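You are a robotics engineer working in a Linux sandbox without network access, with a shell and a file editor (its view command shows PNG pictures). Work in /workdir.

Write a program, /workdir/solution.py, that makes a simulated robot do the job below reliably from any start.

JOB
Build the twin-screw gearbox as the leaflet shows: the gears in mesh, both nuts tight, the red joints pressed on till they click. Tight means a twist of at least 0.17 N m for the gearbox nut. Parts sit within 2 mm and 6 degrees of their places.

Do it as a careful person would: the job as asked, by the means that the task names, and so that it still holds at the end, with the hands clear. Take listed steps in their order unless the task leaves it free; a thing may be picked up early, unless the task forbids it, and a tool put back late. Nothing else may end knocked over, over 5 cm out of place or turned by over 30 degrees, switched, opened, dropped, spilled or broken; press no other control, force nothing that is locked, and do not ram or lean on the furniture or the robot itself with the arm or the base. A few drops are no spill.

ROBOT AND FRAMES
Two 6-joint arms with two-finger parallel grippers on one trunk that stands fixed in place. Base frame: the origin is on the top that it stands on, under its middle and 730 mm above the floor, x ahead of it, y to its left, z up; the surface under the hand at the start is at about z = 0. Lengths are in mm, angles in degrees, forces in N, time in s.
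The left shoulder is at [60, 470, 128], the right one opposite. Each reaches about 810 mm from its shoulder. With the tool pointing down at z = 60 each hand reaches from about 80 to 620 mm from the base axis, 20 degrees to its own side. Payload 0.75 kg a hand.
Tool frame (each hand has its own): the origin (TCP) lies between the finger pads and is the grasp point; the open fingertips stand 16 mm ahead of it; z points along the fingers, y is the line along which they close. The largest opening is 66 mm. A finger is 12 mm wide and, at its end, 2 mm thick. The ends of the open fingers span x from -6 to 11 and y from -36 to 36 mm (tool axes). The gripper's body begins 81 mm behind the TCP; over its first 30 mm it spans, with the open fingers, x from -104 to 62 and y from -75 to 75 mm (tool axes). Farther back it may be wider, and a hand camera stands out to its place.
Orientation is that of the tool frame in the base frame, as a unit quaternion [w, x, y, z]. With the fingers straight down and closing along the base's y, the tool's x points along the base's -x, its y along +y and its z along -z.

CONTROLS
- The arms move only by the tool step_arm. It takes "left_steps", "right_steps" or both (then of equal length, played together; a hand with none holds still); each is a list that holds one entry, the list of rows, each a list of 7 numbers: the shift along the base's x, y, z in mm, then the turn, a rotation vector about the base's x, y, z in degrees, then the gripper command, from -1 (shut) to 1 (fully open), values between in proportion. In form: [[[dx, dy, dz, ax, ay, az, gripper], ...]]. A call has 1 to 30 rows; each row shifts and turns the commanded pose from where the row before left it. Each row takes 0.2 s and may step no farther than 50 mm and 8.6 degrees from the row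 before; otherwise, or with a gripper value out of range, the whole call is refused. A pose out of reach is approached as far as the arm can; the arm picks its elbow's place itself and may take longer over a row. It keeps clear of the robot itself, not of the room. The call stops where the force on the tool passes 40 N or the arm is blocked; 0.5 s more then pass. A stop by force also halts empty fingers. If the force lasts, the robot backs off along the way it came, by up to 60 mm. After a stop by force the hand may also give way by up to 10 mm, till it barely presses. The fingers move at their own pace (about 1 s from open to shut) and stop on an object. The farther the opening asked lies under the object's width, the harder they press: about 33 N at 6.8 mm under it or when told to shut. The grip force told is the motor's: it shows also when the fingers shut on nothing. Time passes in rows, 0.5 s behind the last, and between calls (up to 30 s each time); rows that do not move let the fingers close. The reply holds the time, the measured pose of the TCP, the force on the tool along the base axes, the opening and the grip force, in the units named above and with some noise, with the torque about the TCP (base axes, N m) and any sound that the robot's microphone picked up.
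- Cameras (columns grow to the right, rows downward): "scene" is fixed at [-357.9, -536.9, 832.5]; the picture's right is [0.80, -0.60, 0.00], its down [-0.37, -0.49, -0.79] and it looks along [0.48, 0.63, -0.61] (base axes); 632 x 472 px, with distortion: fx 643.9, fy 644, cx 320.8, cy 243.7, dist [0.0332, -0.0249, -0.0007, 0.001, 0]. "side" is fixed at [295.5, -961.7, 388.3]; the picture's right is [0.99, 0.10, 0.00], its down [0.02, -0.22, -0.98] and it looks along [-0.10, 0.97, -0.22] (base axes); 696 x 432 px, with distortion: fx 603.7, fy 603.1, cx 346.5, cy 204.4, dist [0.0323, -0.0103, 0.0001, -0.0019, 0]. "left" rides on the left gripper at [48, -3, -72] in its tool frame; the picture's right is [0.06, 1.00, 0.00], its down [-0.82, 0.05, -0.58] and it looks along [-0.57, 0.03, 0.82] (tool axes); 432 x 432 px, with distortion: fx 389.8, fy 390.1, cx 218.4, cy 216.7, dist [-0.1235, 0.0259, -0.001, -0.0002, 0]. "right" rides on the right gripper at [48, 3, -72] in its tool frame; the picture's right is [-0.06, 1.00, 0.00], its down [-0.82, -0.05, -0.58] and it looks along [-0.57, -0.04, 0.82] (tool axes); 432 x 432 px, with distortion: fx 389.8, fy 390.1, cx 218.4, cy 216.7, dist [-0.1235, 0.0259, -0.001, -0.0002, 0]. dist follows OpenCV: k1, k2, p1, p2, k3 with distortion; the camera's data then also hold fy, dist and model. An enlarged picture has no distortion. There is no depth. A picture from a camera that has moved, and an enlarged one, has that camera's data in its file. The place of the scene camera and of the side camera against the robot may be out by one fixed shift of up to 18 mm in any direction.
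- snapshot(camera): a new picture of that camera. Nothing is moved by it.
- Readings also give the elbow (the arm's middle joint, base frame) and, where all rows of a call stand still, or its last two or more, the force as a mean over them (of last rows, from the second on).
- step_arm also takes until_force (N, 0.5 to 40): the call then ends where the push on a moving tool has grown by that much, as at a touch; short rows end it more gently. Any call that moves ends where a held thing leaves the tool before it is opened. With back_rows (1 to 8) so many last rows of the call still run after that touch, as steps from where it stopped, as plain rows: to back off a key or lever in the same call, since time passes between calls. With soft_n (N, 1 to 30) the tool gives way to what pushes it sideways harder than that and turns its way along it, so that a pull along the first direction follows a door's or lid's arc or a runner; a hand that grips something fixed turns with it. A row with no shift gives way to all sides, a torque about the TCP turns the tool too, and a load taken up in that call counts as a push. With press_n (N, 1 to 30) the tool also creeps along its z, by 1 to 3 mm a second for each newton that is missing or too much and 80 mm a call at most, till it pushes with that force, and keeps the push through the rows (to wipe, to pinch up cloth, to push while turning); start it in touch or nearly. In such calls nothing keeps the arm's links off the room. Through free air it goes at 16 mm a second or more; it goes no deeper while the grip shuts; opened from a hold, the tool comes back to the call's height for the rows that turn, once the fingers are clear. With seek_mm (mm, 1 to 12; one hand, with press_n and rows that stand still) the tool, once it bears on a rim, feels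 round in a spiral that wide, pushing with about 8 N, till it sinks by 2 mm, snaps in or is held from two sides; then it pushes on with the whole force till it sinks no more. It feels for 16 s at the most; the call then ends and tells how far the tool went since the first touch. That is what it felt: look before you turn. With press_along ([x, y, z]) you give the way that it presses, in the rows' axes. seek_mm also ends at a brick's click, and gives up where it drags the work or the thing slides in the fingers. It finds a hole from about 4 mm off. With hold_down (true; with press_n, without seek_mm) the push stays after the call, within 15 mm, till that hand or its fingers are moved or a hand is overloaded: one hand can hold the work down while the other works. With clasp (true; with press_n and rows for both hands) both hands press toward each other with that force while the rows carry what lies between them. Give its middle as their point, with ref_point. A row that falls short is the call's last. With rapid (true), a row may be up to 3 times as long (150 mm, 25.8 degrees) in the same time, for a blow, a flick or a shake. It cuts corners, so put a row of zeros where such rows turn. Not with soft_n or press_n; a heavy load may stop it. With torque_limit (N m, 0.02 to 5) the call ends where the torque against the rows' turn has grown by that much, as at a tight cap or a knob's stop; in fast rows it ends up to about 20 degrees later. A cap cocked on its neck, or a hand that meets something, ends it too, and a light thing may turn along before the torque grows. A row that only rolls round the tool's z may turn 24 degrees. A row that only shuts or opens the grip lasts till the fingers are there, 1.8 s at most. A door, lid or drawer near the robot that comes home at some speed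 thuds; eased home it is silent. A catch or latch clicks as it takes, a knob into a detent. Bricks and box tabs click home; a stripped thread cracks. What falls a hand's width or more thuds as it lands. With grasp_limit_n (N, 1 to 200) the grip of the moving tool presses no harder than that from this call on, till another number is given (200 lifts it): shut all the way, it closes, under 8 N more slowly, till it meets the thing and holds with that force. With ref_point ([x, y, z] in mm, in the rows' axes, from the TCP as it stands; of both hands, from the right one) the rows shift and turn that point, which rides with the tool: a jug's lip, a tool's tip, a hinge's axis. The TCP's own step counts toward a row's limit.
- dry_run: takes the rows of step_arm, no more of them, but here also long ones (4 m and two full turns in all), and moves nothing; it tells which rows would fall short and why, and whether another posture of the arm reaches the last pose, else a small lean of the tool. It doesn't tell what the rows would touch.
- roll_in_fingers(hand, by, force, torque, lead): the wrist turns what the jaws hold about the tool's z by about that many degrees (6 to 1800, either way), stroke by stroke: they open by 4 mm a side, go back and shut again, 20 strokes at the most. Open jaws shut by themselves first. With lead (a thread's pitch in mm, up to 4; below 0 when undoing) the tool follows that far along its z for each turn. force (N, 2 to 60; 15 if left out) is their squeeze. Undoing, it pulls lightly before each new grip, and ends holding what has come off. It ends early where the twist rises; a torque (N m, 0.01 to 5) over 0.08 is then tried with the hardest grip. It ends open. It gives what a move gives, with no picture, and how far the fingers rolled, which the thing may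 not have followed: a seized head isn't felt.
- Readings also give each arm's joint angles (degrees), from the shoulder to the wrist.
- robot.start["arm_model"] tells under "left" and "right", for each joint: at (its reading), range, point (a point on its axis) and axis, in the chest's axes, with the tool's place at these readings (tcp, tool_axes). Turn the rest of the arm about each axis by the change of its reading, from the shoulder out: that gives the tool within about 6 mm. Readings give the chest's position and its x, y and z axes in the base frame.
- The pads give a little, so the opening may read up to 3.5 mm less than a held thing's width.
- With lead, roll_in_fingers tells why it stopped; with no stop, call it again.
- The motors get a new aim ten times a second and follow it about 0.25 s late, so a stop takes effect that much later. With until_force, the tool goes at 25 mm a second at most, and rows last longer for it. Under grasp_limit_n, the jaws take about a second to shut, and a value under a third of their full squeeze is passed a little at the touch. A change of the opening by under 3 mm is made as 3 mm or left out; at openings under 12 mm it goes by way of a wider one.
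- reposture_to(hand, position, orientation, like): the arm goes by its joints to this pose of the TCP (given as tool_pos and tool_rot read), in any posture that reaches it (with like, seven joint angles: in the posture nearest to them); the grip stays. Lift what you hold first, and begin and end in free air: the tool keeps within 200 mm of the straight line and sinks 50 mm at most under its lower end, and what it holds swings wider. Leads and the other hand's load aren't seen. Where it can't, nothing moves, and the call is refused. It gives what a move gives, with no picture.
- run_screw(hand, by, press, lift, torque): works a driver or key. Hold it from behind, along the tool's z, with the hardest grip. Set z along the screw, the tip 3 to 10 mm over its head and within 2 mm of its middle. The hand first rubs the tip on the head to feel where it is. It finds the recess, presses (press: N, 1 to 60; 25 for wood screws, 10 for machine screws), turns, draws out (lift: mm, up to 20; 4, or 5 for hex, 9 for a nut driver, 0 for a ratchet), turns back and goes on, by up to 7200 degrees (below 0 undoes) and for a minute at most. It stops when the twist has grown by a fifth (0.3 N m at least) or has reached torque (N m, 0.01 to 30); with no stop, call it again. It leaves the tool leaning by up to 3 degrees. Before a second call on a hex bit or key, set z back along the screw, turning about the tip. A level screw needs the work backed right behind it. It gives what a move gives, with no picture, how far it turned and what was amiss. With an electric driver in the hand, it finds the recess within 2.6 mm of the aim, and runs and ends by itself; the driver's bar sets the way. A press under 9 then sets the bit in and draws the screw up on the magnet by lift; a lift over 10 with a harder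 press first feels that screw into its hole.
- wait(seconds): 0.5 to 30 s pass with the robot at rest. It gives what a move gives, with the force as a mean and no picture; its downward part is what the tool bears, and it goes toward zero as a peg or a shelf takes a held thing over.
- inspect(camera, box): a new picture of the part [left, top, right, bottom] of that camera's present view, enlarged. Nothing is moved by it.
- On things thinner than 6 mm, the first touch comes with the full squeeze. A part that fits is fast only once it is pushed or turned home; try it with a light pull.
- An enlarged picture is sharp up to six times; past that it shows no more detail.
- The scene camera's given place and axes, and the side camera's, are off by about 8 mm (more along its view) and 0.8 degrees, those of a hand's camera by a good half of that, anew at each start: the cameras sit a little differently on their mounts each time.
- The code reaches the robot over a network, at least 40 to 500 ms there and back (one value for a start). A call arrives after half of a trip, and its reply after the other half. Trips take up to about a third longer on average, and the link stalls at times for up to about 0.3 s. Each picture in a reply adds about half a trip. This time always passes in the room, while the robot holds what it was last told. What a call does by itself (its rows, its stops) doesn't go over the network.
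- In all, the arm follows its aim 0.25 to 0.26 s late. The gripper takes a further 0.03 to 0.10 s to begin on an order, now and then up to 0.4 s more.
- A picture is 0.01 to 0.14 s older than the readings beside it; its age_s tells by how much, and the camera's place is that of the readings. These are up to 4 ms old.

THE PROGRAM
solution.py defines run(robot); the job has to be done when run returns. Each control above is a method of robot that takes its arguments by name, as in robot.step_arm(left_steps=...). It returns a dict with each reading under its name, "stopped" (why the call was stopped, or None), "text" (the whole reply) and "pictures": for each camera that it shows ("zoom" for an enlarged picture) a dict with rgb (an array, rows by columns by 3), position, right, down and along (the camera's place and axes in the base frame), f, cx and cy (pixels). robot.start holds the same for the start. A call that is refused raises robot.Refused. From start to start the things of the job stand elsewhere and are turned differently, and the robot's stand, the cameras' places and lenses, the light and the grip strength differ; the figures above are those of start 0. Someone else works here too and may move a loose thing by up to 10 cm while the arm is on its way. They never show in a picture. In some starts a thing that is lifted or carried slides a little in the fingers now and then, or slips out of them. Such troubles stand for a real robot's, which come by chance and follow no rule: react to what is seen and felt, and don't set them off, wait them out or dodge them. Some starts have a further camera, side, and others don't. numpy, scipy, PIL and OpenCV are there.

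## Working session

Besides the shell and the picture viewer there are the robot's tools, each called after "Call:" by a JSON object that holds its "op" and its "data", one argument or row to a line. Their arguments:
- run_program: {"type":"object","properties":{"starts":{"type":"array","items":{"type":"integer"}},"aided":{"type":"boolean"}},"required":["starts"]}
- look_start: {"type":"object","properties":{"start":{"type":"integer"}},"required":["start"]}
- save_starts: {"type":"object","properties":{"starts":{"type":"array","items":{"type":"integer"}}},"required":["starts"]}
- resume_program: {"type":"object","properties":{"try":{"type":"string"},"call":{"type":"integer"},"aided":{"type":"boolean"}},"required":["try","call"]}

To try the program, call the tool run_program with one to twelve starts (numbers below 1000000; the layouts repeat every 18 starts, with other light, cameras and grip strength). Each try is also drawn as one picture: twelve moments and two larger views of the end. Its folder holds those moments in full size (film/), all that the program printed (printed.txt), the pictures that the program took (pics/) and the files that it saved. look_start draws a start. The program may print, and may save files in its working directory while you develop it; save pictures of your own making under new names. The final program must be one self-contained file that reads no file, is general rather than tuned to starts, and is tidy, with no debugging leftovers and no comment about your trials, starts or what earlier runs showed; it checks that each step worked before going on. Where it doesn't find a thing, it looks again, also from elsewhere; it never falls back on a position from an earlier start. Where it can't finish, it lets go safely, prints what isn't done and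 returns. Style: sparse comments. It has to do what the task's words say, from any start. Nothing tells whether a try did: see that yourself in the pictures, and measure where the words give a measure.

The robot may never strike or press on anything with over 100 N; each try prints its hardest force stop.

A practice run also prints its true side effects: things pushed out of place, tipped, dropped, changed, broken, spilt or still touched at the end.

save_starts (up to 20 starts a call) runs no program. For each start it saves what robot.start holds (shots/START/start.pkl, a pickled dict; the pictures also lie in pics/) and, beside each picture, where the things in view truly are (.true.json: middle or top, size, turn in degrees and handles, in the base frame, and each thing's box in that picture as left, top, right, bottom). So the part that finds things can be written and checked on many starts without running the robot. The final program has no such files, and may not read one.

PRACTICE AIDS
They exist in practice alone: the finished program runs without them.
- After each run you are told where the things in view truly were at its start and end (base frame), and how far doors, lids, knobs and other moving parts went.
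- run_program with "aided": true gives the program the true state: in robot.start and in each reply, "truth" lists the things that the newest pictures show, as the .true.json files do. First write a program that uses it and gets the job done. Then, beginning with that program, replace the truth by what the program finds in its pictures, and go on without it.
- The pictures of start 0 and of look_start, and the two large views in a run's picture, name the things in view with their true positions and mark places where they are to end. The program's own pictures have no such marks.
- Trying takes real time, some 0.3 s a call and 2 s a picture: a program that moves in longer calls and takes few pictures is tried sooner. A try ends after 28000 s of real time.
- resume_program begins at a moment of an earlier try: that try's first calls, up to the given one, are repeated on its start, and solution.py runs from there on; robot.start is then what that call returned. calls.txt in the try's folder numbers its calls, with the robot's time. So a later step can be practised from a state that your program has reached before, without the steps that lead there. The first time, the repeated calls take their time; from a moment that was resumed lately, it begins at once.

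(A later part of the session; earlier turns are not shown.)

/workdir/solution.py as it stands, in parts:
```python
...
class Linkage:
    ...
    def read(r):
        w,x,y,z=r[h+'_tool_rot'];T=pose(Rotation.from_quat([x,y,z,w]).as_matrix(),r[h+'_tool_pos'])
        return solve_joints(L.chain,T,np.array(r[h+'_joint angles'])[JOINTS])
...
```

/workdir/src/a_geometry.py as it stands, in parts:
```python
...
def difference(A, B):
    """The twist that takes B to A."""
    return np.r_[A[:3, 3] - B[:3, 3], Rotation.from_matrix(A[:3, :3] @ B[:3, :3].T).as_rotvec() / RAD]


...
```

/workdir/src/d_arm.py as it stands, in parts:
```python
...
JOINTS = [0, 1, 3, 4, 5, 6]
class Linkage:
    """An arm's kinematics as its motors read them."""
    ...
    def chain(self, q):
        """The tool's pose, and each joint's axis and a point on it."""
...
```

```bash
cd /workdir; cat > t_play.py <<'E'
import pickle,numpy as np,sys
np.set_printoptions(precision=2,suppress=True,linewidth=200)
for s in (0,7):
    log=pickle.load(open(f'runs/007_start{s}/log.pkl','rb'))
    print('start',s)
    pq=None
    for i,(tag,c,q,t,f) in enumerate(log[:61] if s==0 else log[61:]):
        print(i,tag,'%.1f'%t,'c-q',c-q,'dq',(q-pq) if pq is not None else '',f)
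        pq=q
E
python3 t_play.py
```

```text
start 0
0 go 3.1 c-q [-0.13  0.31 -1.25  0.41 -0.03  0.03] dq  [-3.6, 5.8, -2.1]
1 sweep 4.1 c-q [-0.04  0.2  -0.94  0.63  0.36 -0.22] dq [ 0.16  0.36 -0.06  0.03 -0.14  0.5 ] [-3.9, 5.4, -1.7]
2 sweep 5.1 c-q [ 0.11  0.36 -0.69  0.59  0.49 -0.14] dq [ 0.1   0.09 -0.    0.29  0.11  0.17] [-0.6, 0.2, 1.8]
3 sweep 6.2 c-q [-0.12  0.18 -0.43  0.9   0.25 -0.38] dq [ 0.48  0.43 -0.   -0.06  0.5   0.49] [-2.2, 2.0, -0.4]
4 sweep 7.2 c-q [ 0.03  0.48 -0.61  0.67  0.56 -0.14] dq [ 0.09 -0.05  0.43  0.48 -0.06  0.02] [1.8, -1.5, 2.8]
5 sweep 8.3 c-q [-0.23  0.3  -0.45  0.89  0.5  -0.4 ] dq [0.51 0.43 0.08 0.02 0.31 0.51] [-0.3, 0.9, 2.0]
6 sweep 9.3 c-q [-0.21  0.43 -0.59  0.83  0.66 -0.44] dq [0.23 0.12 0.4  0.31 0.08 0.29] [-0.1, -0.1, 2.1]
7 sweep 10.4 c-q [-0.07  0.52 -0.62  0.43  0.65 -0.19] dq [ 0.11  0.15  0.27  0.65  0.27 -0.  ] [0.3, -0.3, 2.1]
8 sweep 11.5 c-q [-0.12  0.37 -0.5   0.64  0.62 -0.46] dq [0.3  0.41 0.13 0.05 0.28 0.52] [-0.5, 0.3, 1.6]
9 sweep 12.5 c-q [-0.4  -0.01 -0.74  0.49  0.14 -0.42] dq [ 0.03  0.13 -0.01 -0.11  0.23 -0.29] [-3.2, 4.2, -1.5]
10 sweep 13.5 c-q [-0.41 -0.23 -1.02  0.33  0.19 -0.44] dq [-0.24 -0.03  0.02 -0.09 -0.3  -0.23] [-0.1, -0.3, -0.9]
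11 sweep 14.5 c-q [-0.39 -0.47 -0.89  0.3   0.09 -0.45] dq [-0.28 -0.01 -0.38 -0.22 -0.15 -0.24] [-1.1, 0.9, -2.0]
12 sweep 15.5 c-q [-0.55 -0.83 -0.76  0.48 -0.02 -0.57] dq [-0.09  0.11 -0.38 -0.43 -0.14 -0.13] [-1.3, 1.0, -3.6]
13 sweep 16.6 c-q [-0.47 -1.02 -0.84  0.46  0.03 -0.31] dq [-0.33 -0.06 -0.18 -0.22 -0.3  -0.52] [1.0, -1.0, -2.4]
14 sweep 17.6 c-q [-0.65 -1.16 -0.96  0.66  0.13 -0.56] dq [-0.07 -0.1  -0.13 -0.45 -0.34  0.  ] [1.0, -1.1, -2.2]
15 sweep 18.6 c-q [-0.53 -1.26 -0.84  0.45 -0.07 -0.45] dq [-0.37 -0.16 -0.36 -0.05 -0.05 -0.36] [0.8, -2.1, -2.9]
16 sweep 19.6 c-q [-0.45 -0.82 -0.84  0.42  0.26 -0.29] dq [-0.33 -0.69 -0.26 -0.21 -0.58 -0.41] [1.4, -3.9, -0.6]
17 sweep 20.6 c-q [-0.43 -0.96 -1.08  0.3   0.13 -0.29] dq [-0.27 -0.11 -0.   -0.13 -0.11 -0.25] [0.8, -1.1, -2.5]
18 sweep 21.7 c-q [-0.6  -1.17 -0.88  0.55 -0.12 -0.43] dq [-0.08 -0.04 -0.45 -0.5  -0.   -0.11] [0.5, -1.7, -2.6]
19 sweep 22.8 c-q [-0.22 -1.18 -0.73  0.3  -0.02 -0.27] dq [-0.63 -0.24 -0.4  -0.   -0.36 -0.41] [-0.2, 0.9, -2.4]
20 sweep 23.8 c-q [-0.52 -1.11 -0.96  0.67  0.11 -0.67] dq [ 0.06 -0.32 -0.02 -0.62 -0.38  0.16] [1.3, -2.0, -3.2]
21 sweep 24.8 c-q [-0.34 -1.1  -1.01  0.28  0.17 -0.47] dq [-0.43 -0.26 -0.2   0.14 -0.31 -0.46] [1.0, -2.7, -2.9]
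22 sweep 25.8 c-q [-0.5  -1.29 -0.73  0.36 -0.14 -0.55] dq [-0.09 -0.06 -0.53 -0.32  0.07 -0.17] [1.1, 0.0, -3.3]
23 sweep 26.9 c-q [-0.46 -1.18 -0.69  0.59  0.05 -0.58] dq [-0.29 -0.35 -0.29 -0.49 -0.44 -0.22] [2.1, -3.4, -1.6]
24 sweep 27.9 c-q [-0.63 -0.99 -0.97  0.65  0.33 -0.8 ] dq [-0.08 -0.44  0.03 -0.3  -0.53 -0.03] [2.2, -4.2, -0.7]
25 sweep 28.9 c-q [-0.31 -0.68 -0.75  0.9   0.54 -0.6 ] dq [-0.06 -0.06  0.02  0.    0.03  0.05] [3.8, -4.0, 0.9]
26 sweep 29.9 c-q [-0.07 -0.37 -0.53  0.45  0.54 -0.25] dq [ 0.01 -0.06  0.04  0.7   0.25 -0.1 ] [3.1, -2.0, -0.2]
27 sweep 31.1 c-q [-0.22 -0.13 -0.56  0.65  0.58 -0.39] dq [0.4  0.   0.28 0.05 0.21 0.4 ] [2.3, -3.1, 1.3]
28 sweep 32.2 c-q [-0.21  0.17 -0.55  0.84  0.53 -0.48] dq [ 0.24 -0.05  0.24  0.06  0.3   0.34] [0.1, 0.5, 1.0]
29 sweep 33.2 c-q [ 0.03  0.15 -0.25  0.57  0.35 -0.27] dq [ 0.01  0.28 -0.05  0.52  0.43  0.04] [1.4, -1.2, 1.2]
30 sweep 34.2 c-q [-0.07  0.25 -0.24  0.7   0.18 -0.36] dq [0.36 0.15 0.23 0.12 0.42 0.34] [-0.6, 1.0, 0.9]
31 sweep 35.2 c-q [ 0.    0.3  -0.37  0.52  0.42 -0.35] dq [0.18 0.2  0.38 0.43 0.01 0.23] [0.4, -0.1, 3.0]
32 sweep 36.3 c-q [-0.11  0.36 -0.39  0.76  0.56 -0.46] dq [0.36 0.19 0.27 0.01 0.12 0.36] [0.3, -0.5, 1.7]
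33 sweep 37.3 c-q [-0.06  0.6  -0.86  0.54  0.79 -0.45] dq [0.2  0.01 0.72 0.47 0.02 0.25] [0.0, -0.6, 2.6]
34 sweep 38.3 c-q [-0.18  0.36 -0.65  0.74  0.43 -0.45] dq [0.37 0.48 0.05 0.05 0.61 0.25] [-1.7, 2.1, 0.2]
35 sweep 39.4 c-q [-0.07  0.51 -0.58  0.58  0.54 -0.27] dq [0.14 0.1  0.17 0.42 0.14 0.08] [0.2, -0.2, 2.1]
36 sweep 40.4 c-q [-0.15  0.35 -0.56  0.79  0.44 -0.35] dq [0.33 0.41 0.23 0.04 0.35 0.32] [-0.1, 1.5, 0.4]
37 jump 41.7 c-q [-0.52 -0.97 -1.15  0.29 -0.11 -0.61] dq [-1.63 -0.67 -1.41 -1.5  -1.46 -1.74] [0.7, -1.7, -2.7]
38 rest 42.7 c-q [-0.52 -0.94 -1.14  0.48 -0.01 -0.64] dq [ 0.   -0.03 -0.01 -0.19 -0.09  0.03] [2.4, -2.7, -2.5]
39 rest 45.7 c-q [-0.5  -0.89 -1.03  0.51 -0.   -0.62] dq [-0.03 -0.05 -0.11 -0.03 -0.01 -0.03] [0.7, -2.2, -1.3]
40 jump 46.9 c-q [-0.28  0.5  -0.6   0.82  0.5  -0.25] dq [1.78 0.61 1.57 1.69 1.5  1.63] [1.1, -0.4, 1.5]
41 rest 48.0 c-q [-0.23  0.51 -0.71  0.73  0.53 -0.19] dq [-0.05 -0.01  0.11  0.09 -0.04 -0.06] [0.1, 0.5, 2.1]
42 rest 51.0 c-q [-0.23  0.46 -0.77  0.69  0.48 -0.18] dq [-0.    0.05  0.05  0.03  0.06 -0.01] [0.3, 0.0, 1.1]
43 jump 52.2 c-q [-0.5  -0.97 -1.43  0.39  0.24 -0.49] dq [-1.73 -0.57 -1.34 -1.69 -1.76 -1.69] [0.5, -1.3, -2.5]
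44 rest 53.2 c-q [-0.44 -0.94 -1.37  0.32  0.25 -0.42] dq [-0.06 -0.03 -0.06  0.07 -0.01 -0.07] [0.1, 0.0, -1.7]
45 rest 56.2 c-q [-0.46 -0.89 -1.27  0.44  0.32 -0.46] dq [ 0.02 -0.05 -0.1  -0.12 -0.08  0.04] [0.0, -2.0, -1.5]
46 jump 57.2 c-q [-0.44 -1.01 -1.27  0.4   0.19 -0.7 ] dq [-1.02 -0.89 -0.99 -0.96 -0.87 -0.77] [1.0, -1.7, -3.2]
47 rest 58.3 c-q [-0.48 -0.95 -1.18  0.43  0.2  -0.73] dq [ 0.03 -0.05 -0.09 -0.03 -0.01  0.03] [0.4, -0.8, -3.1]
48 rest 61.3 c-q [-0.44 -0.96 -0.98  0.45  0.18 -0.58] dq [-0.04  0.01 -0.2  -0.02  0.02 -0.15] [1.8, -0.5, -2.5]
49 jump 62.4 c-q [-0.44 -1.05 -1.22  0.41  0.26 -0.65] dq [-0.5  -0.42 -0.26 -0.47 -0.58 -0.43] [1.7, -2.5, -2.4]
50 rest 63.4 c-q [-0.41 -0.94 -1.18  0.46  0.44 -0.63] dq [-0.03 -0.11 -0.04 -0.04 -0.18 -0.02] [2.5, -3.8, -1.5]
51 rest 66.5 c-q [-0.41 -0.85 -1.14  0.48  0.47 -0.62] dq [-0.   -0.08 -0.04 -0.02 -0.03 -0.  ] [2.7, -2.7, -0.6]
52 jump 67.7 c-q [-0.27  0.37 -0.43  0.6   0.6  -0.43] dq [1.86 0.78 1.29 1.88 1.88 1.81] [1.3, -0.4, 2.0]
53 rest 68.7 c-q [-0.29  0.27 -0.48  0.64  0.49 -0.46] dq [ 0.02  0.1   0.05 -0.04  0.1   0.03] [-0.1, 0.4, 0.0]
54 rest 71.7 c-q [-0.33  0.25 -0.54  0.71  0.48 -0.51] dq [ 0.04  0.02  0.06 -0.07  0.01  0.05] [-0.5, -0.1, 0.6]
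55 jump 72.9 c-q [-0.22  0.58 -0.82  0.51  0.91 -0.45] dq [0.89 0.66 1.28 1.2  0.57 0.94] [0.1, 1.5, 2.0]
56 rest 73.9 c-q [-0.2   0.44 -0.82  0.51  0.64 -0.55] dq [-0.02  0.14  0.   -0.    0.27  0.1 ] [-2.7, 2.3, 0.8]
57 rest 76.9 c-q [-0.21  0.46 -0.9   0.52  0.71 -0.44] dq [ 0.   -0.02  0.08 -0.   -0.06 -0.11] [-1.1, 1.6, 0.1]
58 jump 77.9 c-q [-0.25  0.5  -0.56  0.78  0.71 -0.44] dq [0.54 0.46 0.15 0.23 0.5  0.5 ] [0.7, -1.2, 1.0]
59 rest 78.9 c-q [-0.29  0.46 -0.57  0.84  0.66 -0.5 ] dq [ 0.05  0.04  0.01 -0.06  0.05  0.06] [0.5, -1.1, 1.8]
60 rest 82.0 c-q [-0.33  0.36 -0.58  0.81  0.61 -0.53] dq [0.04 0.11 0.01 0.03 0.04 0.03] [0.1, 0.7, 1.0]
start 7
0 go 78.0 c-q [ 0.33 -0.45  0.26 -0.65 -1.16  0.62] dq  [6.6, -3.4, 1.7]
1 sweep 78.9 c-q [ 0.7  -0.17  0.2  -0.52 -0.66  1.12] dq [-0.11 -0.03  0.31  0.12 -0.25 -0.25] [4.1, -1.5, 0.0]
2 sweep 79.8 c-q [ 0.8   0.08  0.44 -0.58 -0.71  0.79] dq [ 0.14 -0.    0.01  0.31  0.3   0.57] [3.3, -0.6, 0.0]
3 sweep 80.8 c-q [ 0.87  0.32  0.39 -0.73 -0.59  1.2 ] dq [ 0.18  0.02  0.3   0.4   0.13 -0.16] [1.4, 0.3, 2.9]
4 sweep 81.7 c-q [ 0.84  0.3   0.27 -0.64 -0.56  1.17] dq [0.28 0.27 0.37 0.16 0.21 0.28] [0.6, 0.3, 2.5]
5 sweep 82.6 c-q [ 0.88  0.45  0.22 -0.64 -0.44  1.24] dq [0.22 0.09 0.3  0.26 0.13 0.18] [0.7, -0.1, 2.1]
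6 sweep 83.5 c-q [ 0.83  0.27  0.28 -0.53 -0.54  1.34] dq [0.29 0.43 0.19 0.14 0.35 0.15] [0.7, -0.2, 2.7]
7 sweep 84.4 c-q [ 1.02  0.29  0.2  -0.65 -0.39  1.13] dq [0.07 0.23 0.33 0.37 0.1  0.46] [0.7, 1.1, 2.0]
8 sweep 85.3 c-q [ 1.06  0.42  0.32 -0.67 -0.41  1.3 ] dq [0.21 0.12 0.13 0.27 0.27 0.09] [0.7, -0.4, 2.5]
9 sweep 86.2 c-q [ 0.86  0.05 -0.08 -0.95 -0.76  1.03] dq [-0.05  0.11  0.15  0.03  0.1   0.01] [-1.6, 1.1, 0.5]
10 sweep 87.2 c-q [ 0.58 -0.15 -0.38 -0.84 -0.82  1.17] dq [ 0.02 -0.04  0.04 -0.36 -0.19 -0.38] [-0.2, -0.7, -0.3]
11 sweep 88.0 c-q [ 0.61 -0.39 -0.52 -0.9  -0.81  1.27] dq [-0.28 -0.02 -0.1  -0.19 -0.26 -0.36] [0.1, -0.4, -2.3]
12 sweep 89.0 c-q [ 0.65 -0.67 -0.33 -1.09 -1.11  1.27] dq [-0.29  0.04 -0.44 -0.06  0.05 -0.25] [-1.3, 0.7, -4.1]
13 sweep 89.9 c-q [ 0.73 -0.8  -0.58 -1.1  -0.85  1.33] dq [-0.33 -0.12 -0.   -0.24 -0.51 -0.31] [-0.1, -0.5, -3.6]
14 sweep 90.8 c-q [ 0.62 -0.83 -0.4  -0.88 -1.04  1.25] dq [-0.14 -0.22 -0.43 -0.47 -0.06 -0.17] [-0.3, -0.5, -3.7]
15 sweep 91.7 c-q [ 0.83 -0.56 -0.51 -0.92 -0.85  1.36] dq [-0.46 -0.53 -0.14 -0.22 -0.44 -0.36] [0.8, -2.0, -2.5]
16 sweep 92.6 c-q [ 0.59 -0.57 -0.66 -0.65 -0.95  1.04] dq [-0.   -0.23 -0.1  -0.51 -0.15  0.07] [0.5, 0.3, -3.4]
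17 sweep 93.5 c-q [ 0.73 -0.86 -0.3  -0.97 -1.09  1.38] dq [-0.4   0.03 -0.61  0.07 -0.11 -0.59] [0.6, 0.0, -2.7]
18 sweep 94.4 c-q [ 0.6  -0.75 -0.43 -0.81 -0.99  1.23] dq [-0.12 -0.36 -0.11 -0.4  -0.35 -0.1 ] [-0.7, 0.0, -3.9]
19 sweep 95.3 c-q [ 0.69 -1.   -0.28 -0.96 -1.15  1.43] dq [-0.33 -0.   -0.4  -0.11 -0.09 -0.45] [1.0, -0.5, -3.9]
20 sweep 96.2 c-q [ 0.7  -0.65 -0.5  -0.84 -0.73  1.28] dq [-0.26 -0.6  -0.03 -0.37 -0.66 -0.1 ] [0.3, -0.5, -2.0]
21 sweep 97.2 c-q [ 0.78 -0.86 -0.48 -1.09 -0.93  1.52] dq [-0.33 -0.04 -0.27 -0.   -0.05 -0.49] [0.9, -1.3, -3.3]
22 sweep 98.1 c-q [ 0.59 -0.75 -0.46 -0.96 -0.98  1.33] dq [-0.06 -0.35 -0.27 -0.38 -0.2  -0.06] [-1.4, 0.5, -4.2]
23 sweep 99.0 c-q [ 0.88 -0.75 -0.55 -0.9  -1.06  1.48] dq [-0.54 -0.25 -0.16 -0.31 -0.16 -0.41] [-0.1, -0.6, -3.9]
24 sweep 99.9 c-q [ 0.74 -0.89 -0.46 -1.15 -1.03  1.58] dq [-0.1  -0.11 -0.34  0.   -0.28 -0.35] [0.4, -0.2, -4.0]
25 sweep 100.8 c-q [ 0.98 -0.59 -0.16 -1.09 -0.7   1.42] dq [ 0.01 -0.05 -0.04  0.18 -0.08  0.42] [3.9, -1.6, -1.6]
26 sweep 101.7 c-q [ 0.81 -0.26  0.01 -0.81 -0.45  1.24] dq [ 0.42 -0.08  0.08 -0.03  0.    0.43] [3.5, -1.1, -0.3]
27 sweep 102.6 c-q [ 1.1  -0.04  0.25 -0.93 -0.63  1.53] dq [-0.04  0.03  0.01  0.38  0.42 -0.05] [2.6, -1.6, 0.7]
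28 sweep 103.6 c-q [ 1.03  0.05  0.5  -0.96 -0.9   1.34] dq [ 0.32  0.16 -0.    0.28  0.53  0.44] [0.2, 1.0, 0.7]
29 sweep 104.5 c-q [ 1.    0.06  0.65 -0.83 -0.71  1.36] dq [0.29 0.24 0.1  0.12 0.06 0.24] [0.8, -0.8, 1.1]
30 sweep 105.4 c-q [ 0.94  0.18  0.5  -0.76 -0.58  1.38] dq [0.31 0.12 0.4  0.18 0.12 0.23] [0.9, -0.4, 2.6]
31 sweep 106.4 c-q [ 0.9   0.27  0.31 -0.81 -0.4   1.23] dq [0.29 0.17 0.43 0.3  0.08 0.4 ] [0.7, 0.1, 1.7]
32 sweep 107.3 c-q [ 1.09  0.25  0.43 -0.8  -0.64  1.11] dq [0.07 0.27 0.14 0.24 0.48 0.37] [0.1, -0.3, 1.7]
33 sweep 108.2 c-q [ 0.9   0.14  0.4  -0.75 -0.4   1.18] dq [0.43 0.36 0.27 0.2  0.01 0.18] [0.6, 0.9, 0.3]
34 sweep 109.2 c-q [ 0.95  0.27  0.32 -0.68 -0.44  0.99] dq [0.2  0.12 0.34 0.17 0.29 0.45] [1.3, -1.0, 1.5]
35 sweep 110.1 c-q [ 1.04  0.02  0.5  -0.69 -0.52  1.27] dq [ 0.17  0.49  0.07  0.26  0.33 -0.03] [0.7, 0.0, 1.8]
36 sweep 111.0 c-q [ 0.98  0.25  0.29 -0.66 -0.43  1.24] dq [0.3  0.02 0.46 0.22 0.16 0.28] [2.9, -1.8, 2.3]
37 jump 112.2 c-q [ 0.47 -0.82 -0.38 -0.9  -1.3   0.91] dq [-1.49 -0.93 -1.33 -1.77 -1.13 -1.67] [-0.4, 0.2, -4.0]
38 rest 113.1 c-q [ 0.38 -0.72 -0.34 -0.6  -1.12  0.69] dq [ 0.09 -0.1  -0.04 -0.3  -0.17  0.22] [2.0, -0.6, -2.6]
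39 rest 116.0 c-q [ 0.4  -0.66 -0.27 -0.64 -1.14  0.72] dq [-0.02 -0.06 -0.07  0.04  0.01 -0.03] [2.5, -1.1, -2.5]
40 jump 117.2 c-q [ 0.75  0.38  0.45 -0.43 -0.65  0.98] dq [1.64 0.96 1.28 1.79 1.51 1.74] [1.1, 0.4, 2.0]
41 rest 118.0 c-q [ 0.75  0.43  0.33 -0.43 -0.58  0.98] dq [ 0.01 -0.05  0.12  0.   -0.07  0.  ] [1.2, 0.3, 1.9]
42 rest 121.0 c-q [ 0.75  0.36  0.31 -0.49 -0.74  1.  ] dq [-0.    0.07  0.02  0.06  0.16 -0.03] [0.8, 0.7, 2.4]
43 jump 122.2 c-q [ 0.6  -0.87 -0.24 -1.09 -1.19  1.13] dq [-1.86 -0.77 -1.45 -1.39 -1.55 -2.13] [0.7, -0.9, -2.4]
44 rest 123.1 c-q [ 0.47 -0.83 -0.2  -0.73 -1.18  1.  ] dq [ 0.13 -0.04 -0.04 -0.37 -0.02  0.13] [1.3, -0.8, -2.9]
45 rest 126.0 c-q [ 0.51 -0.93  0.03 -0.76 -1.2   1.06] dq [-0.04  0.1  -0.23  0.04  0.02 -0.06] [1.9, -1.3, -2.2]
46 jump 126.9 c-q [ 0.12 -0.92 -0.39 -0.82 -1.13  0.58] dq [-0.6  -1.01 -0.59 -0.94 -1.07 -0.52] [-0.6, -0.9, -2.8]
47 rest 127.8 c-q [ 0.27 -0.76 -0.43 -0.9  -1.02  0.69] dq [-0.16 -0.16  0.04  0.08 -0.11 -0.11] [-0.3, 0.1, -2.9]
48 rest 130.8 c-q [ 0.21 -0.8  -0.28 -0.81 -0.99  0.59] dq [ 0.07  0.04 -0.15 -0.09 -0.02  0.11] [1.5, -2.0, -1.9]
49 jump 131.7 c-q [ 0.39 -0.87 -0.38 -1.07 -1.26  0.75] dq [-0.68 -0.43 -0.4  -0.24 -0.24 -0.67] [0.3, 0.5, -3.4]
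50 rest 132.6 c-q [ 0.55 -0.82 -0.25 -1.17 -1.21  0.96] dq [-0.16 -0.05 -0.12  0.1  -0.05 -0.21] [-0.7, 0.3, -2.7]
51 rest 135.5 c-q [ 0.47 -0.84 -0.13 -1.12 -1.07  0.93] dq [ 0.08  0.02 -0.12 -0.05 -0.14  0.03] [1.4, -0.7, -1.6]
52 jump 136.6 c-q [ 0.87  0.34  0.27 -0.88 -0.54  1.36] dq [1.6  0.82 1.6  1.76 1.47 1.57] [0.7, 0.4, 1.6]
53 rest 137.5 c-q [ 0.79  0.29  0.24 -0.84 -0.57  1.26] dq [ 0.08  0.05  0.03 -0.04  0.03  0.1 ] [-0.2, -0.2, 1.9]
54 rest 140.4 c-q [ 0.85  0.27  0.17 -0.93 -0.61  1.36] dq [-0.06  0.03  0.08  0.09  0.04 -0.1 ] [-0.2, 0.0, 1.3]
55 jump 141.3 c-q [ 0.51  0.4   0.44 -0.47 -0.52  0.62] dq [1.34 0.87 0.72 0.55 0.91 1.74] [-0.5, -0.9, 1.6]
56 rest 142.2 c-q [ 0.61  0.33  0.36 -0.68 -0.54  0.81] dq [-0.09  0.07  0.08  0.21  0.02 -0.19] [0.7, -0.3, 1.7]
57 rest 145.1 c-q [ 0.55  0.33  0.23 -0.65 -0.52  0.74] dq [ 0.06 -0.    0.13 -0.03 -0.02  0.07] [0.9, -1.2, 1.8]
58 jump 146.1 c-q [ 0.97  0.16  0.62 -0.75 -0.81  1.34] dq [ 0.08  0.67  0.11  0.6   0.79 -0.1 ] [0.0, 0.5, 1.7]
59 rest 146.9 c-q [ 0.73  0.18  0.38 -0.7  -0.8   1.08] dq [ 0.24 -0.02  0.24 -0.05 -0.01  0.25] [1.3, -1.3, 1.8]
60 rest 149.9 c-q [ 0.69  0.16  0.3  -0.67 -0.82  1.03] dq [ 0.04  0.01  0.08 -0.03  0.02  0.05] [1.4, -0.6, 2.2]
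```

View /workdir/start0/pics/000_scene.png

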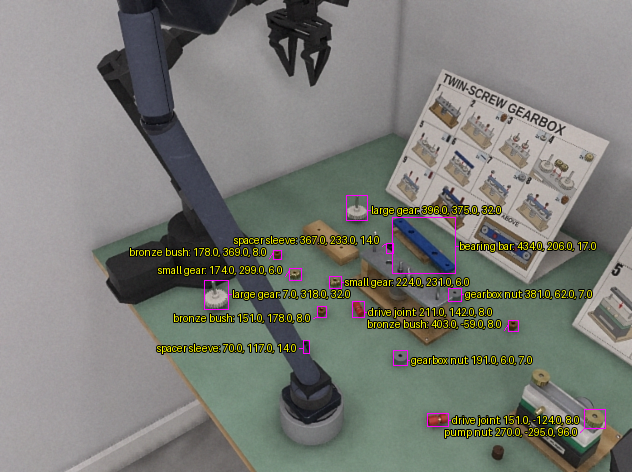

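```bash
cd /workdir; cat > t_play.py <<'E'
import pickle,numpy as np,sys
exec(open('src/a_geometry.py').read());exec(open('src/d_arm.py').read())
np.set_printoptions(precision=2,suppress=True,linewidth=200)
st=pickle.load(open('shots/0/start.pkl','rb'))
L=Linkage(st['arm_model']['left'],[0,0,128])
log=pickle.load(open(f'runs/007_start0/log.pkl','rb'))
pq=None
for i,(tag,c,q,t,f) in enumerate(log[:45]):
    T=L.chain(q)[0];C=L.chain(c)[0]
    print(i,tag,'m-c',difference(T,C),'dm',difference(T,pq) if pq is not None else '','dc',difference(C,pc)[:3] if pq is not None else '')
    pq=T;pc=C
log=pickle.load(open(f'runs/004_start0/log.pkl','rb'))
for e in log[:12]:
    if e[0]=='move':
        r=e[4];h=e[1];print({k:v for k,v in r.items() if k.startswith(h)});q=np.array(r[h+'_joint angles'])[JOINTS];print(L.chain(q)[0][:3,3]-r[h+'_tool_pos'])
for e in log:
    if e[0]=='pic':
        p=e[3]['pictures'];print({k:{a:b for a,b in v.items() if a!='rgb'} for k,v in p.items()},e[3].keys());break
E
python3 t_play.py
```

```text
0 go m-c [-2.9   4.9  -4.2   1.03  0.23 -0.23] dm  dc 
1 sweep m-c [-0.18  3.47 -3.41  0.67 -0.29  0.07] dm [-0.5  -1.5  -2.3   0.12  0.11  0.34] dc [-3.22 -0.07 -3.09]
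2 sweep m-c [ 1.45  2.8  -0.95  0.2  -0.57  0.15] dm [-1.6  -0.7  -0.6   0.    0.34  0.12] dc [-3.23 -0.03 -3.06]
3 sweep m-c [ 1.19  2.2  -0.93  0.51 -0.74  0.09] dm [-3.5  -0.6  -3.    0.8   0.46 -0.  ] dc [-3.24  0.01 -3.02]
4 sweep m-c [ 1.53  2.25  0.25  0.02 -0.79  0.06] dm [-2.9   0.1  -1.8  -0.    0.57  0.01] dc [-3.25  0.05 -2.98]
5 sweep m-c [ 0.99  1.16 -0.21  0.22 -0.94  0.  ] dm [-3.8  -1.   -3.4   0.69  0.46 -0.  ] dc [-3.26  0.09 -2.95]
6 sweep m-c [ 0.85  1.23 -0.1   0.07 -0.98  0.07] dm [-3.4   0.2  -2.8   0.35  0.57  0.12] dc [-3.26  0.13 -2.91]
7 sweep m-c [ 0.42  1.17  0.47 -0.21 -0.67  0.05] dm [-3.7   0.1  -2.3   0.23  0.92  0.02] dc [-3.27  0.17 -2.87]
8 sweep m-c [ 0.99  0.96 -0.09 -0.03 -0.82  0.21] dm [-2.7  -0.   -3.4   0.69  0.45  0.22] dc [-3.28  0.21 -2.83]
9 sweep m-c [-2.58  1.87 -3.73  0.81 -0.09 -0.09] dm [-0.3   0.7  -0.8   0.33  0.13 -0.35] dc [ 3.28 -0.21  2.83]
10 sweep m-c [-3.65  2.33 -6.6   1.09  0.28 -0.04] dm [ 2.2   0.3   0.   -0.23 -0.23  0.  ] dc [ 3.27 -0.17  2.87]
11 sweep m-c [-3.41  2.06 -7.7   1.25  0.44  0.01] dm [ 3.5  -0.4   1.8  -0.34 -0.46 -0.  ] dc [ 3.26 -0.13  2.91]
12 sweep m-c [-3.67  1.45 -9.65  1.63  0.48 -0.07] dm [ 3.   -0.7   1.   -0.12 -0.57 -0.13] dc [ 3.26 -0.09  2.95]
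13 sweep m-c [ -3.32   1.7  -11.43   1.77   0.64  -0.25] dm [ 3.6   0.2   1.2  -0.35 -0.45 -0.23] dc [ 3.25 -0.05  2.98]
14 sweep m-c [ -3.85   1.4  -13.15   2.02   0.58  -0.21] dm [ 2.7  -0.3   1.3  -0.23 -0.69 -0.01] dc [ 3.24 -0.01  3.02]
15 sweep m-c [ -3.78   1.47 -13.31   2.05   0.86  -0.16] dm [ 3.3   0.1   2.9  -0.46 -0.34 -0.  ] dc [3.23 0.03 3.06]
16 sweep m-c [ -2.8    0.8  -10.2    1.38   0.46  -0.23] dm [ 4.2  -0.6   6.2  -1.15 -1.03 -0.12] dc [3.22 0.07 3.09]
17 sweep m-c [ -3.81   1.79 -12.53   1.73   0.86  -0.19] dm [ 2.2   1.1   0.8  -0.12 -0.23 -0.  ] dc [3.21 0.11 3.13]
18 sweep m-c [ -4.     1.33 -13.09   2.08   0.82  -0.26] dm [ 3.   -0.3   2.6  -0.12 -0.69 -0.12] dc [3.19 0.15 3.16]
19 sweep m-c [ -1.78   1.54 -12.49   1.73   0.89   0.01] dm [ 5.4   0.4   3.8  -0.8  -0.57  0.22] dc [3.18 0.2  3.2 ]
20 sweep m-c [ -2.85   1.3  -13.22   1.95   0.62   0.06] dm [ 2.1   0.    2.5  -0.23 -0.92 -0.  ] dc [3.17 0.24 3.23]
21 sweep m-c [ -2.81   1.22 -13.49   1.71   0.93   0.09] dm [ 3.2   0.2   3.   -0.69 -0.34 -0.01] dc [3.15 0.28 3.27]
22 sweep m-c [ -3.34   0.4  -13.5    1.92   1.01   0.02] dm [ 2.6  -0.5   3.3  -0.23 -0.57 -0.12] dc [3.14 0.32 3.3 ]
23 sweep m-c [ -1.97   0.34 -12.53   1.78   0.64   0.06] dm [ 4.5   0.3   4.3  -0.58 -1.03 -0.01] dc [3.12 0.36 3.34]
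24 sweep m-c [ -2.98  -0.17 -12.61   1.63   0.51   0.09] dm [ 2.1  -0.1   3.3  -0.57 -0.8  -0.01] dc [3.11 0.4  3.37]
25 sweep m-c [ 0.33  0.74 -8.93  1.2  -0.15  0.17] dm [ 0.2   0.5   0.3  -0.    0.    0.11] dc [-3.11 -0.4  -3.37]
26 sweep m-c [ 0.86  0.5  -5.5   0.54 -0.13  0.11] dm [-2.6  -0.6   0.1  -0.23  0.69 -0.02] dc [-3.12 -0.36 -3.34]
27 sweep m-c [ 0.39  0.42 -3.79  0.44 -0.44  0.08] dm [-3.6  -0.4  -1.6   0.34  0.34  0.01] dc [-3.14 -0.32 -3.3 ]
28 sweep m-c [ 0.75  1.2  -1.52  0.34 -0.75  0.16] dm [-2.8   0.5  -1.    0.34  0.35  0.12] dc [-3.15 -0.28 -3.27]
29 sweep m-c [ 1.82  1.24 -0.19  0.12 -0.6   0.23] dm [-2.1  -0.2  -1.9   0.23  0.8   0.11] dc [-3.17 -0.24 -3.23]
30 sweep m-c [ 1.2   1.53  0.61  0.24 -0.67  0.19] dm [-3.8   0.1  -2.4   0.57  0.57  0.01] dc [-3.18 -0.2  -3.2 ]
31 sweep m-c [ 1.29  1.29  0.27  0.01 -0.62  0.27] dm [-3.1  -0.4  -3.5   0.23  0.69  0.11] dc [-3.19 -0.15 -3.16]
32 sweep m-c [ 1.5   1.    0.6   0.   -0.92  0.23] dm [-3.   -0.4  -2.8   0.46  0.34  0.  ] dc [-3.21 -0.11 -3.13]
33 sweep m-c [ 0.42  1.87 -0.11 -0.13 -0.75  0.3 ] dm [-4.3   0.8  -3.8   0.34  0.8   0.12] dc [-3.22 -0.07 -3.09]
34 sweep m-c [ 0.15  2.   -0.75  0.31 -0.69  0.14] dm [-3.5   0.1  -3.7   0.91  0.69 -0.11] dc [-3.23 -0.03 -3.06]
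35 sweep m-c [ 0.68  1.6   0.67 -0.06 -0.74  0.1 ] dm [-2.7  -0.4  -1.6   0.11  0.57  0.01] dc [-3.24  0.01 -3.02]
36 sweep m-c [ 0.73  1.85 -0.35  0.25 -0.79  0.05] dm [-3.2   0.3  -4.    0.8   0.57 -0.  ] dc [-3.25  0.05 -2.98]
37 jump m-c [ -4.85   1.9  -13.22   1.95   1.08   0.05] dm [20.1   0.8  12.   -2.06 -3.21 -0.37] dc [25.68  0.75 24.87]
38 rest m-c [ -4.15   2.   -12.92   1.95   0.85   0.06] dm [ 0.7   0.1   0.3  -0.   -0.23 -0.  ] dc [0. 0. 0.]
39 rest m-c [ -3.65   1.8  -12.02   1.84   0.74   0.05] dm [ 0.5  -0.2   0.9  -0.11 -0.11 -0.  ] dc [0. 0. 0.]
40 jump m-c [ 0.03  1.45  0.45  0.13 -0.9  -0.18] dm [-22.    -1.1  -12.4    2.06   3.44   0.15] dc [-25.68  -0.75 -24.87]
41 rest m-c [-0.17  1.75 -0.05  0.13 -0.78 -0.17] dm [-0.2   0.3  -0.5   0.    0.11  0.  ] dc [0. 0. 0.]
42 rest m-c [-0.47  2.05 -0.65  0.25 -0.67 -0.17] dm [-0.3   0.3  -0.6   0.11  0.11  0.  ] dc [0. 0. 0.]
43 jump m-c [ -4.45   2.2  -14.62   1.95   0.96  -0.06] dm [21.7   0.9  10.9  -2.07 -3.43 -0.26] dc [25.68  0.75 24.87]
44 rest m-c [ -4.15   2.1  -14.12   1.84   0.96  -0.06] dm [ 0.3  -0.1   0.5  -0.11  0.   -0.  ] dc [0. 0. 0.]
{'left_tool_pos': [257.1, 202.5, 228.8], 'left_tool_rot': [0.0, 0.0, 1.0, 0.004], 'left_contact_force': [-2.5, 4.3, -2.6], 'left_ft_torque': [0.13, 0.15, 0.0], 'left_gripper_width': 65.9, 'left_finger_force': 0.0, 'left_joint angles': [53.8, -4.9, 0.0, 95.6, -0.3, 89.8, 53.7], 'left_elbow': [80.3, 442.9, 432.0], "left joints allow a turn about the tool's z of": [220.0, -120.0]}
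[-0.14  0.27 -0.18]
{'left_tool_pos': [258.8, 133.3, 181.7], 'left_tool_rot': [0.001, 0.001, 1.0, 0.006], 'left_contact_force': [-3.5, 5.4, -1.1], 'left_mean force': [-3.06, 5.06, -2.02], 'left_ft_torque': [0.15, 0.13, 0.0], 'left_gripper_width': 65.9, 'left_finger_force': 0.1, 'left_joint angles': [59.6, 7.0, 0.0, 90.2, -0.4, 83.5, 59.5], 'left_elbow': [108.0, 387.9, 419.1], "left joints allow a turn about the tool's z of": [230.0, -110.0]}
[ 0.26  0.3  -0.49]
{'left_tool_pos': [225.2, 94.5, 216.1], 'left_tool_rot': [0.057, 0.001, 0.998, 0.005], 'left_contact_force': [-1.8, 6.4, -3.0], 'left_mean force': [-2.45, 6.37, -3.18], 'left_ft_torque': [-0.23, 0.01, -0.02], 'left_gripper_width': 65.9, 'left_finger_force': 0.1, 'left_joint angles': [69.3, 8.5, 0.0, 81.8, -6.2, 87.9, 69.2], 'left_elbow': [97.0, 372.8, 415.9], "left joints allow a turn about the tool's z of": [240.0, -100.0]}
[-0.2   0.06 -0.21]
{'left_tool_pos': [286.9, 97.0, 190.1], 'left_tool_rot': [-0.117, -0.011, 0.989, 0.086], 'left_contact_force': [-6.2, 8.7, -3.2], 'left_mean force': [-4.62, 7.5, -3.14], 'left_ft_torque': [-0.09, -0.15, 0.06], 'left_gripper_width': 65.9, 'left_finger_force': 0.1, 'left_joint angles': [56.1, 27.3, 0.0, 60.0, 6.1, 108.3, 58.5], 'left_elbow': [166.1, 312.2, 366.9], "left joints allow a turn about the tool's z of": [230.0, -110.0]}
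[-0.13 -0.45 -0.02]
{'left_tool_pos': [264.7, 103.2, 180.0], 'left_tool_rot': [0.0, -0.259, 0.966, 0.016], 'left_contact_force': [4.2, -8.2, 2.0], 'left_mean force': [4.56, -8.04, 1.45], 'left_ft_torque': [0.15, 0.12, 0.01], 'left_gripper_width': 65.9, 'left_finger_force': 0.0, 'left_joint angles': [61.1, 13.4, 0.0, 81.7, -0.4, 86.7, 91.1], 'left_elbow': [122.0, 359.1, 406.1], "left joints allow a turn about the tool's z of": [260.0, -80.0]}
[-0.43 -0.15 -0.25]
{'left_tool_pos': [231.8, 88.2, 215.7], 'left_tool_rot': [0.06, -0.258, 0.964, 0.028], 'left_contact_force': [-1.9, 2.9, -3.7], 'left_mean force': [-1.28, 2.59, -3.62], 'left_ft_torque': [-0.21, 0.0, -0.04], 'left_gripper_width': 65.9, 'left_finger_force': 0.1, 'left_joint angles': [69.2, 13.2, 0.0, 75.4, -7.2, 93.8, 98.8], 'left_elbow': [105.0, 352.2, 406.1], "left joints allow a turn about the tool's z of": [270.0, -70.0]}
[ 0.06 -0.02  0.14]
{'left_tool_pos': [245.8, 123.3, 208.1], 'left_tool_rot': [0.01, -0.253, 0.96, -0.115], 'left_contact_force': [4.4, -7.7, 2.3], 'left_mean force': [3.07, -5.9, 1.87], 'left_ft_torque': [0.21, 0.03, 0.0], 'left_gripper_width': 65.9, 'left_finger_force': 0.1, 'left_joint angles': [60.7, -1.9, 0.0, 97.2, 2.3, 71.7, 89.7], 'left_elbow': [83.9, 427.0, 430.0], "left joints allow a turn about the tool's z of": [260.0, -80.0]}
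[ 0.08  0.11 -0.44]
{'zoom': {'position': array([211.5, 129.7, 253.4]), 'right': array([-0.06,  1.  ,  0.01]), 'down': array([0.82, 0.04, 0.57]), 'along': array([ 0.57,  0.04, -0.82]), 'f': 360.1, 'cx': 218.4, 'cy': 216.1, 'age_s': 0.069}} dict_keys(['stopped', 'text', '0.92 times; it has an f, cx and cy of its own', 'pictures'])
```

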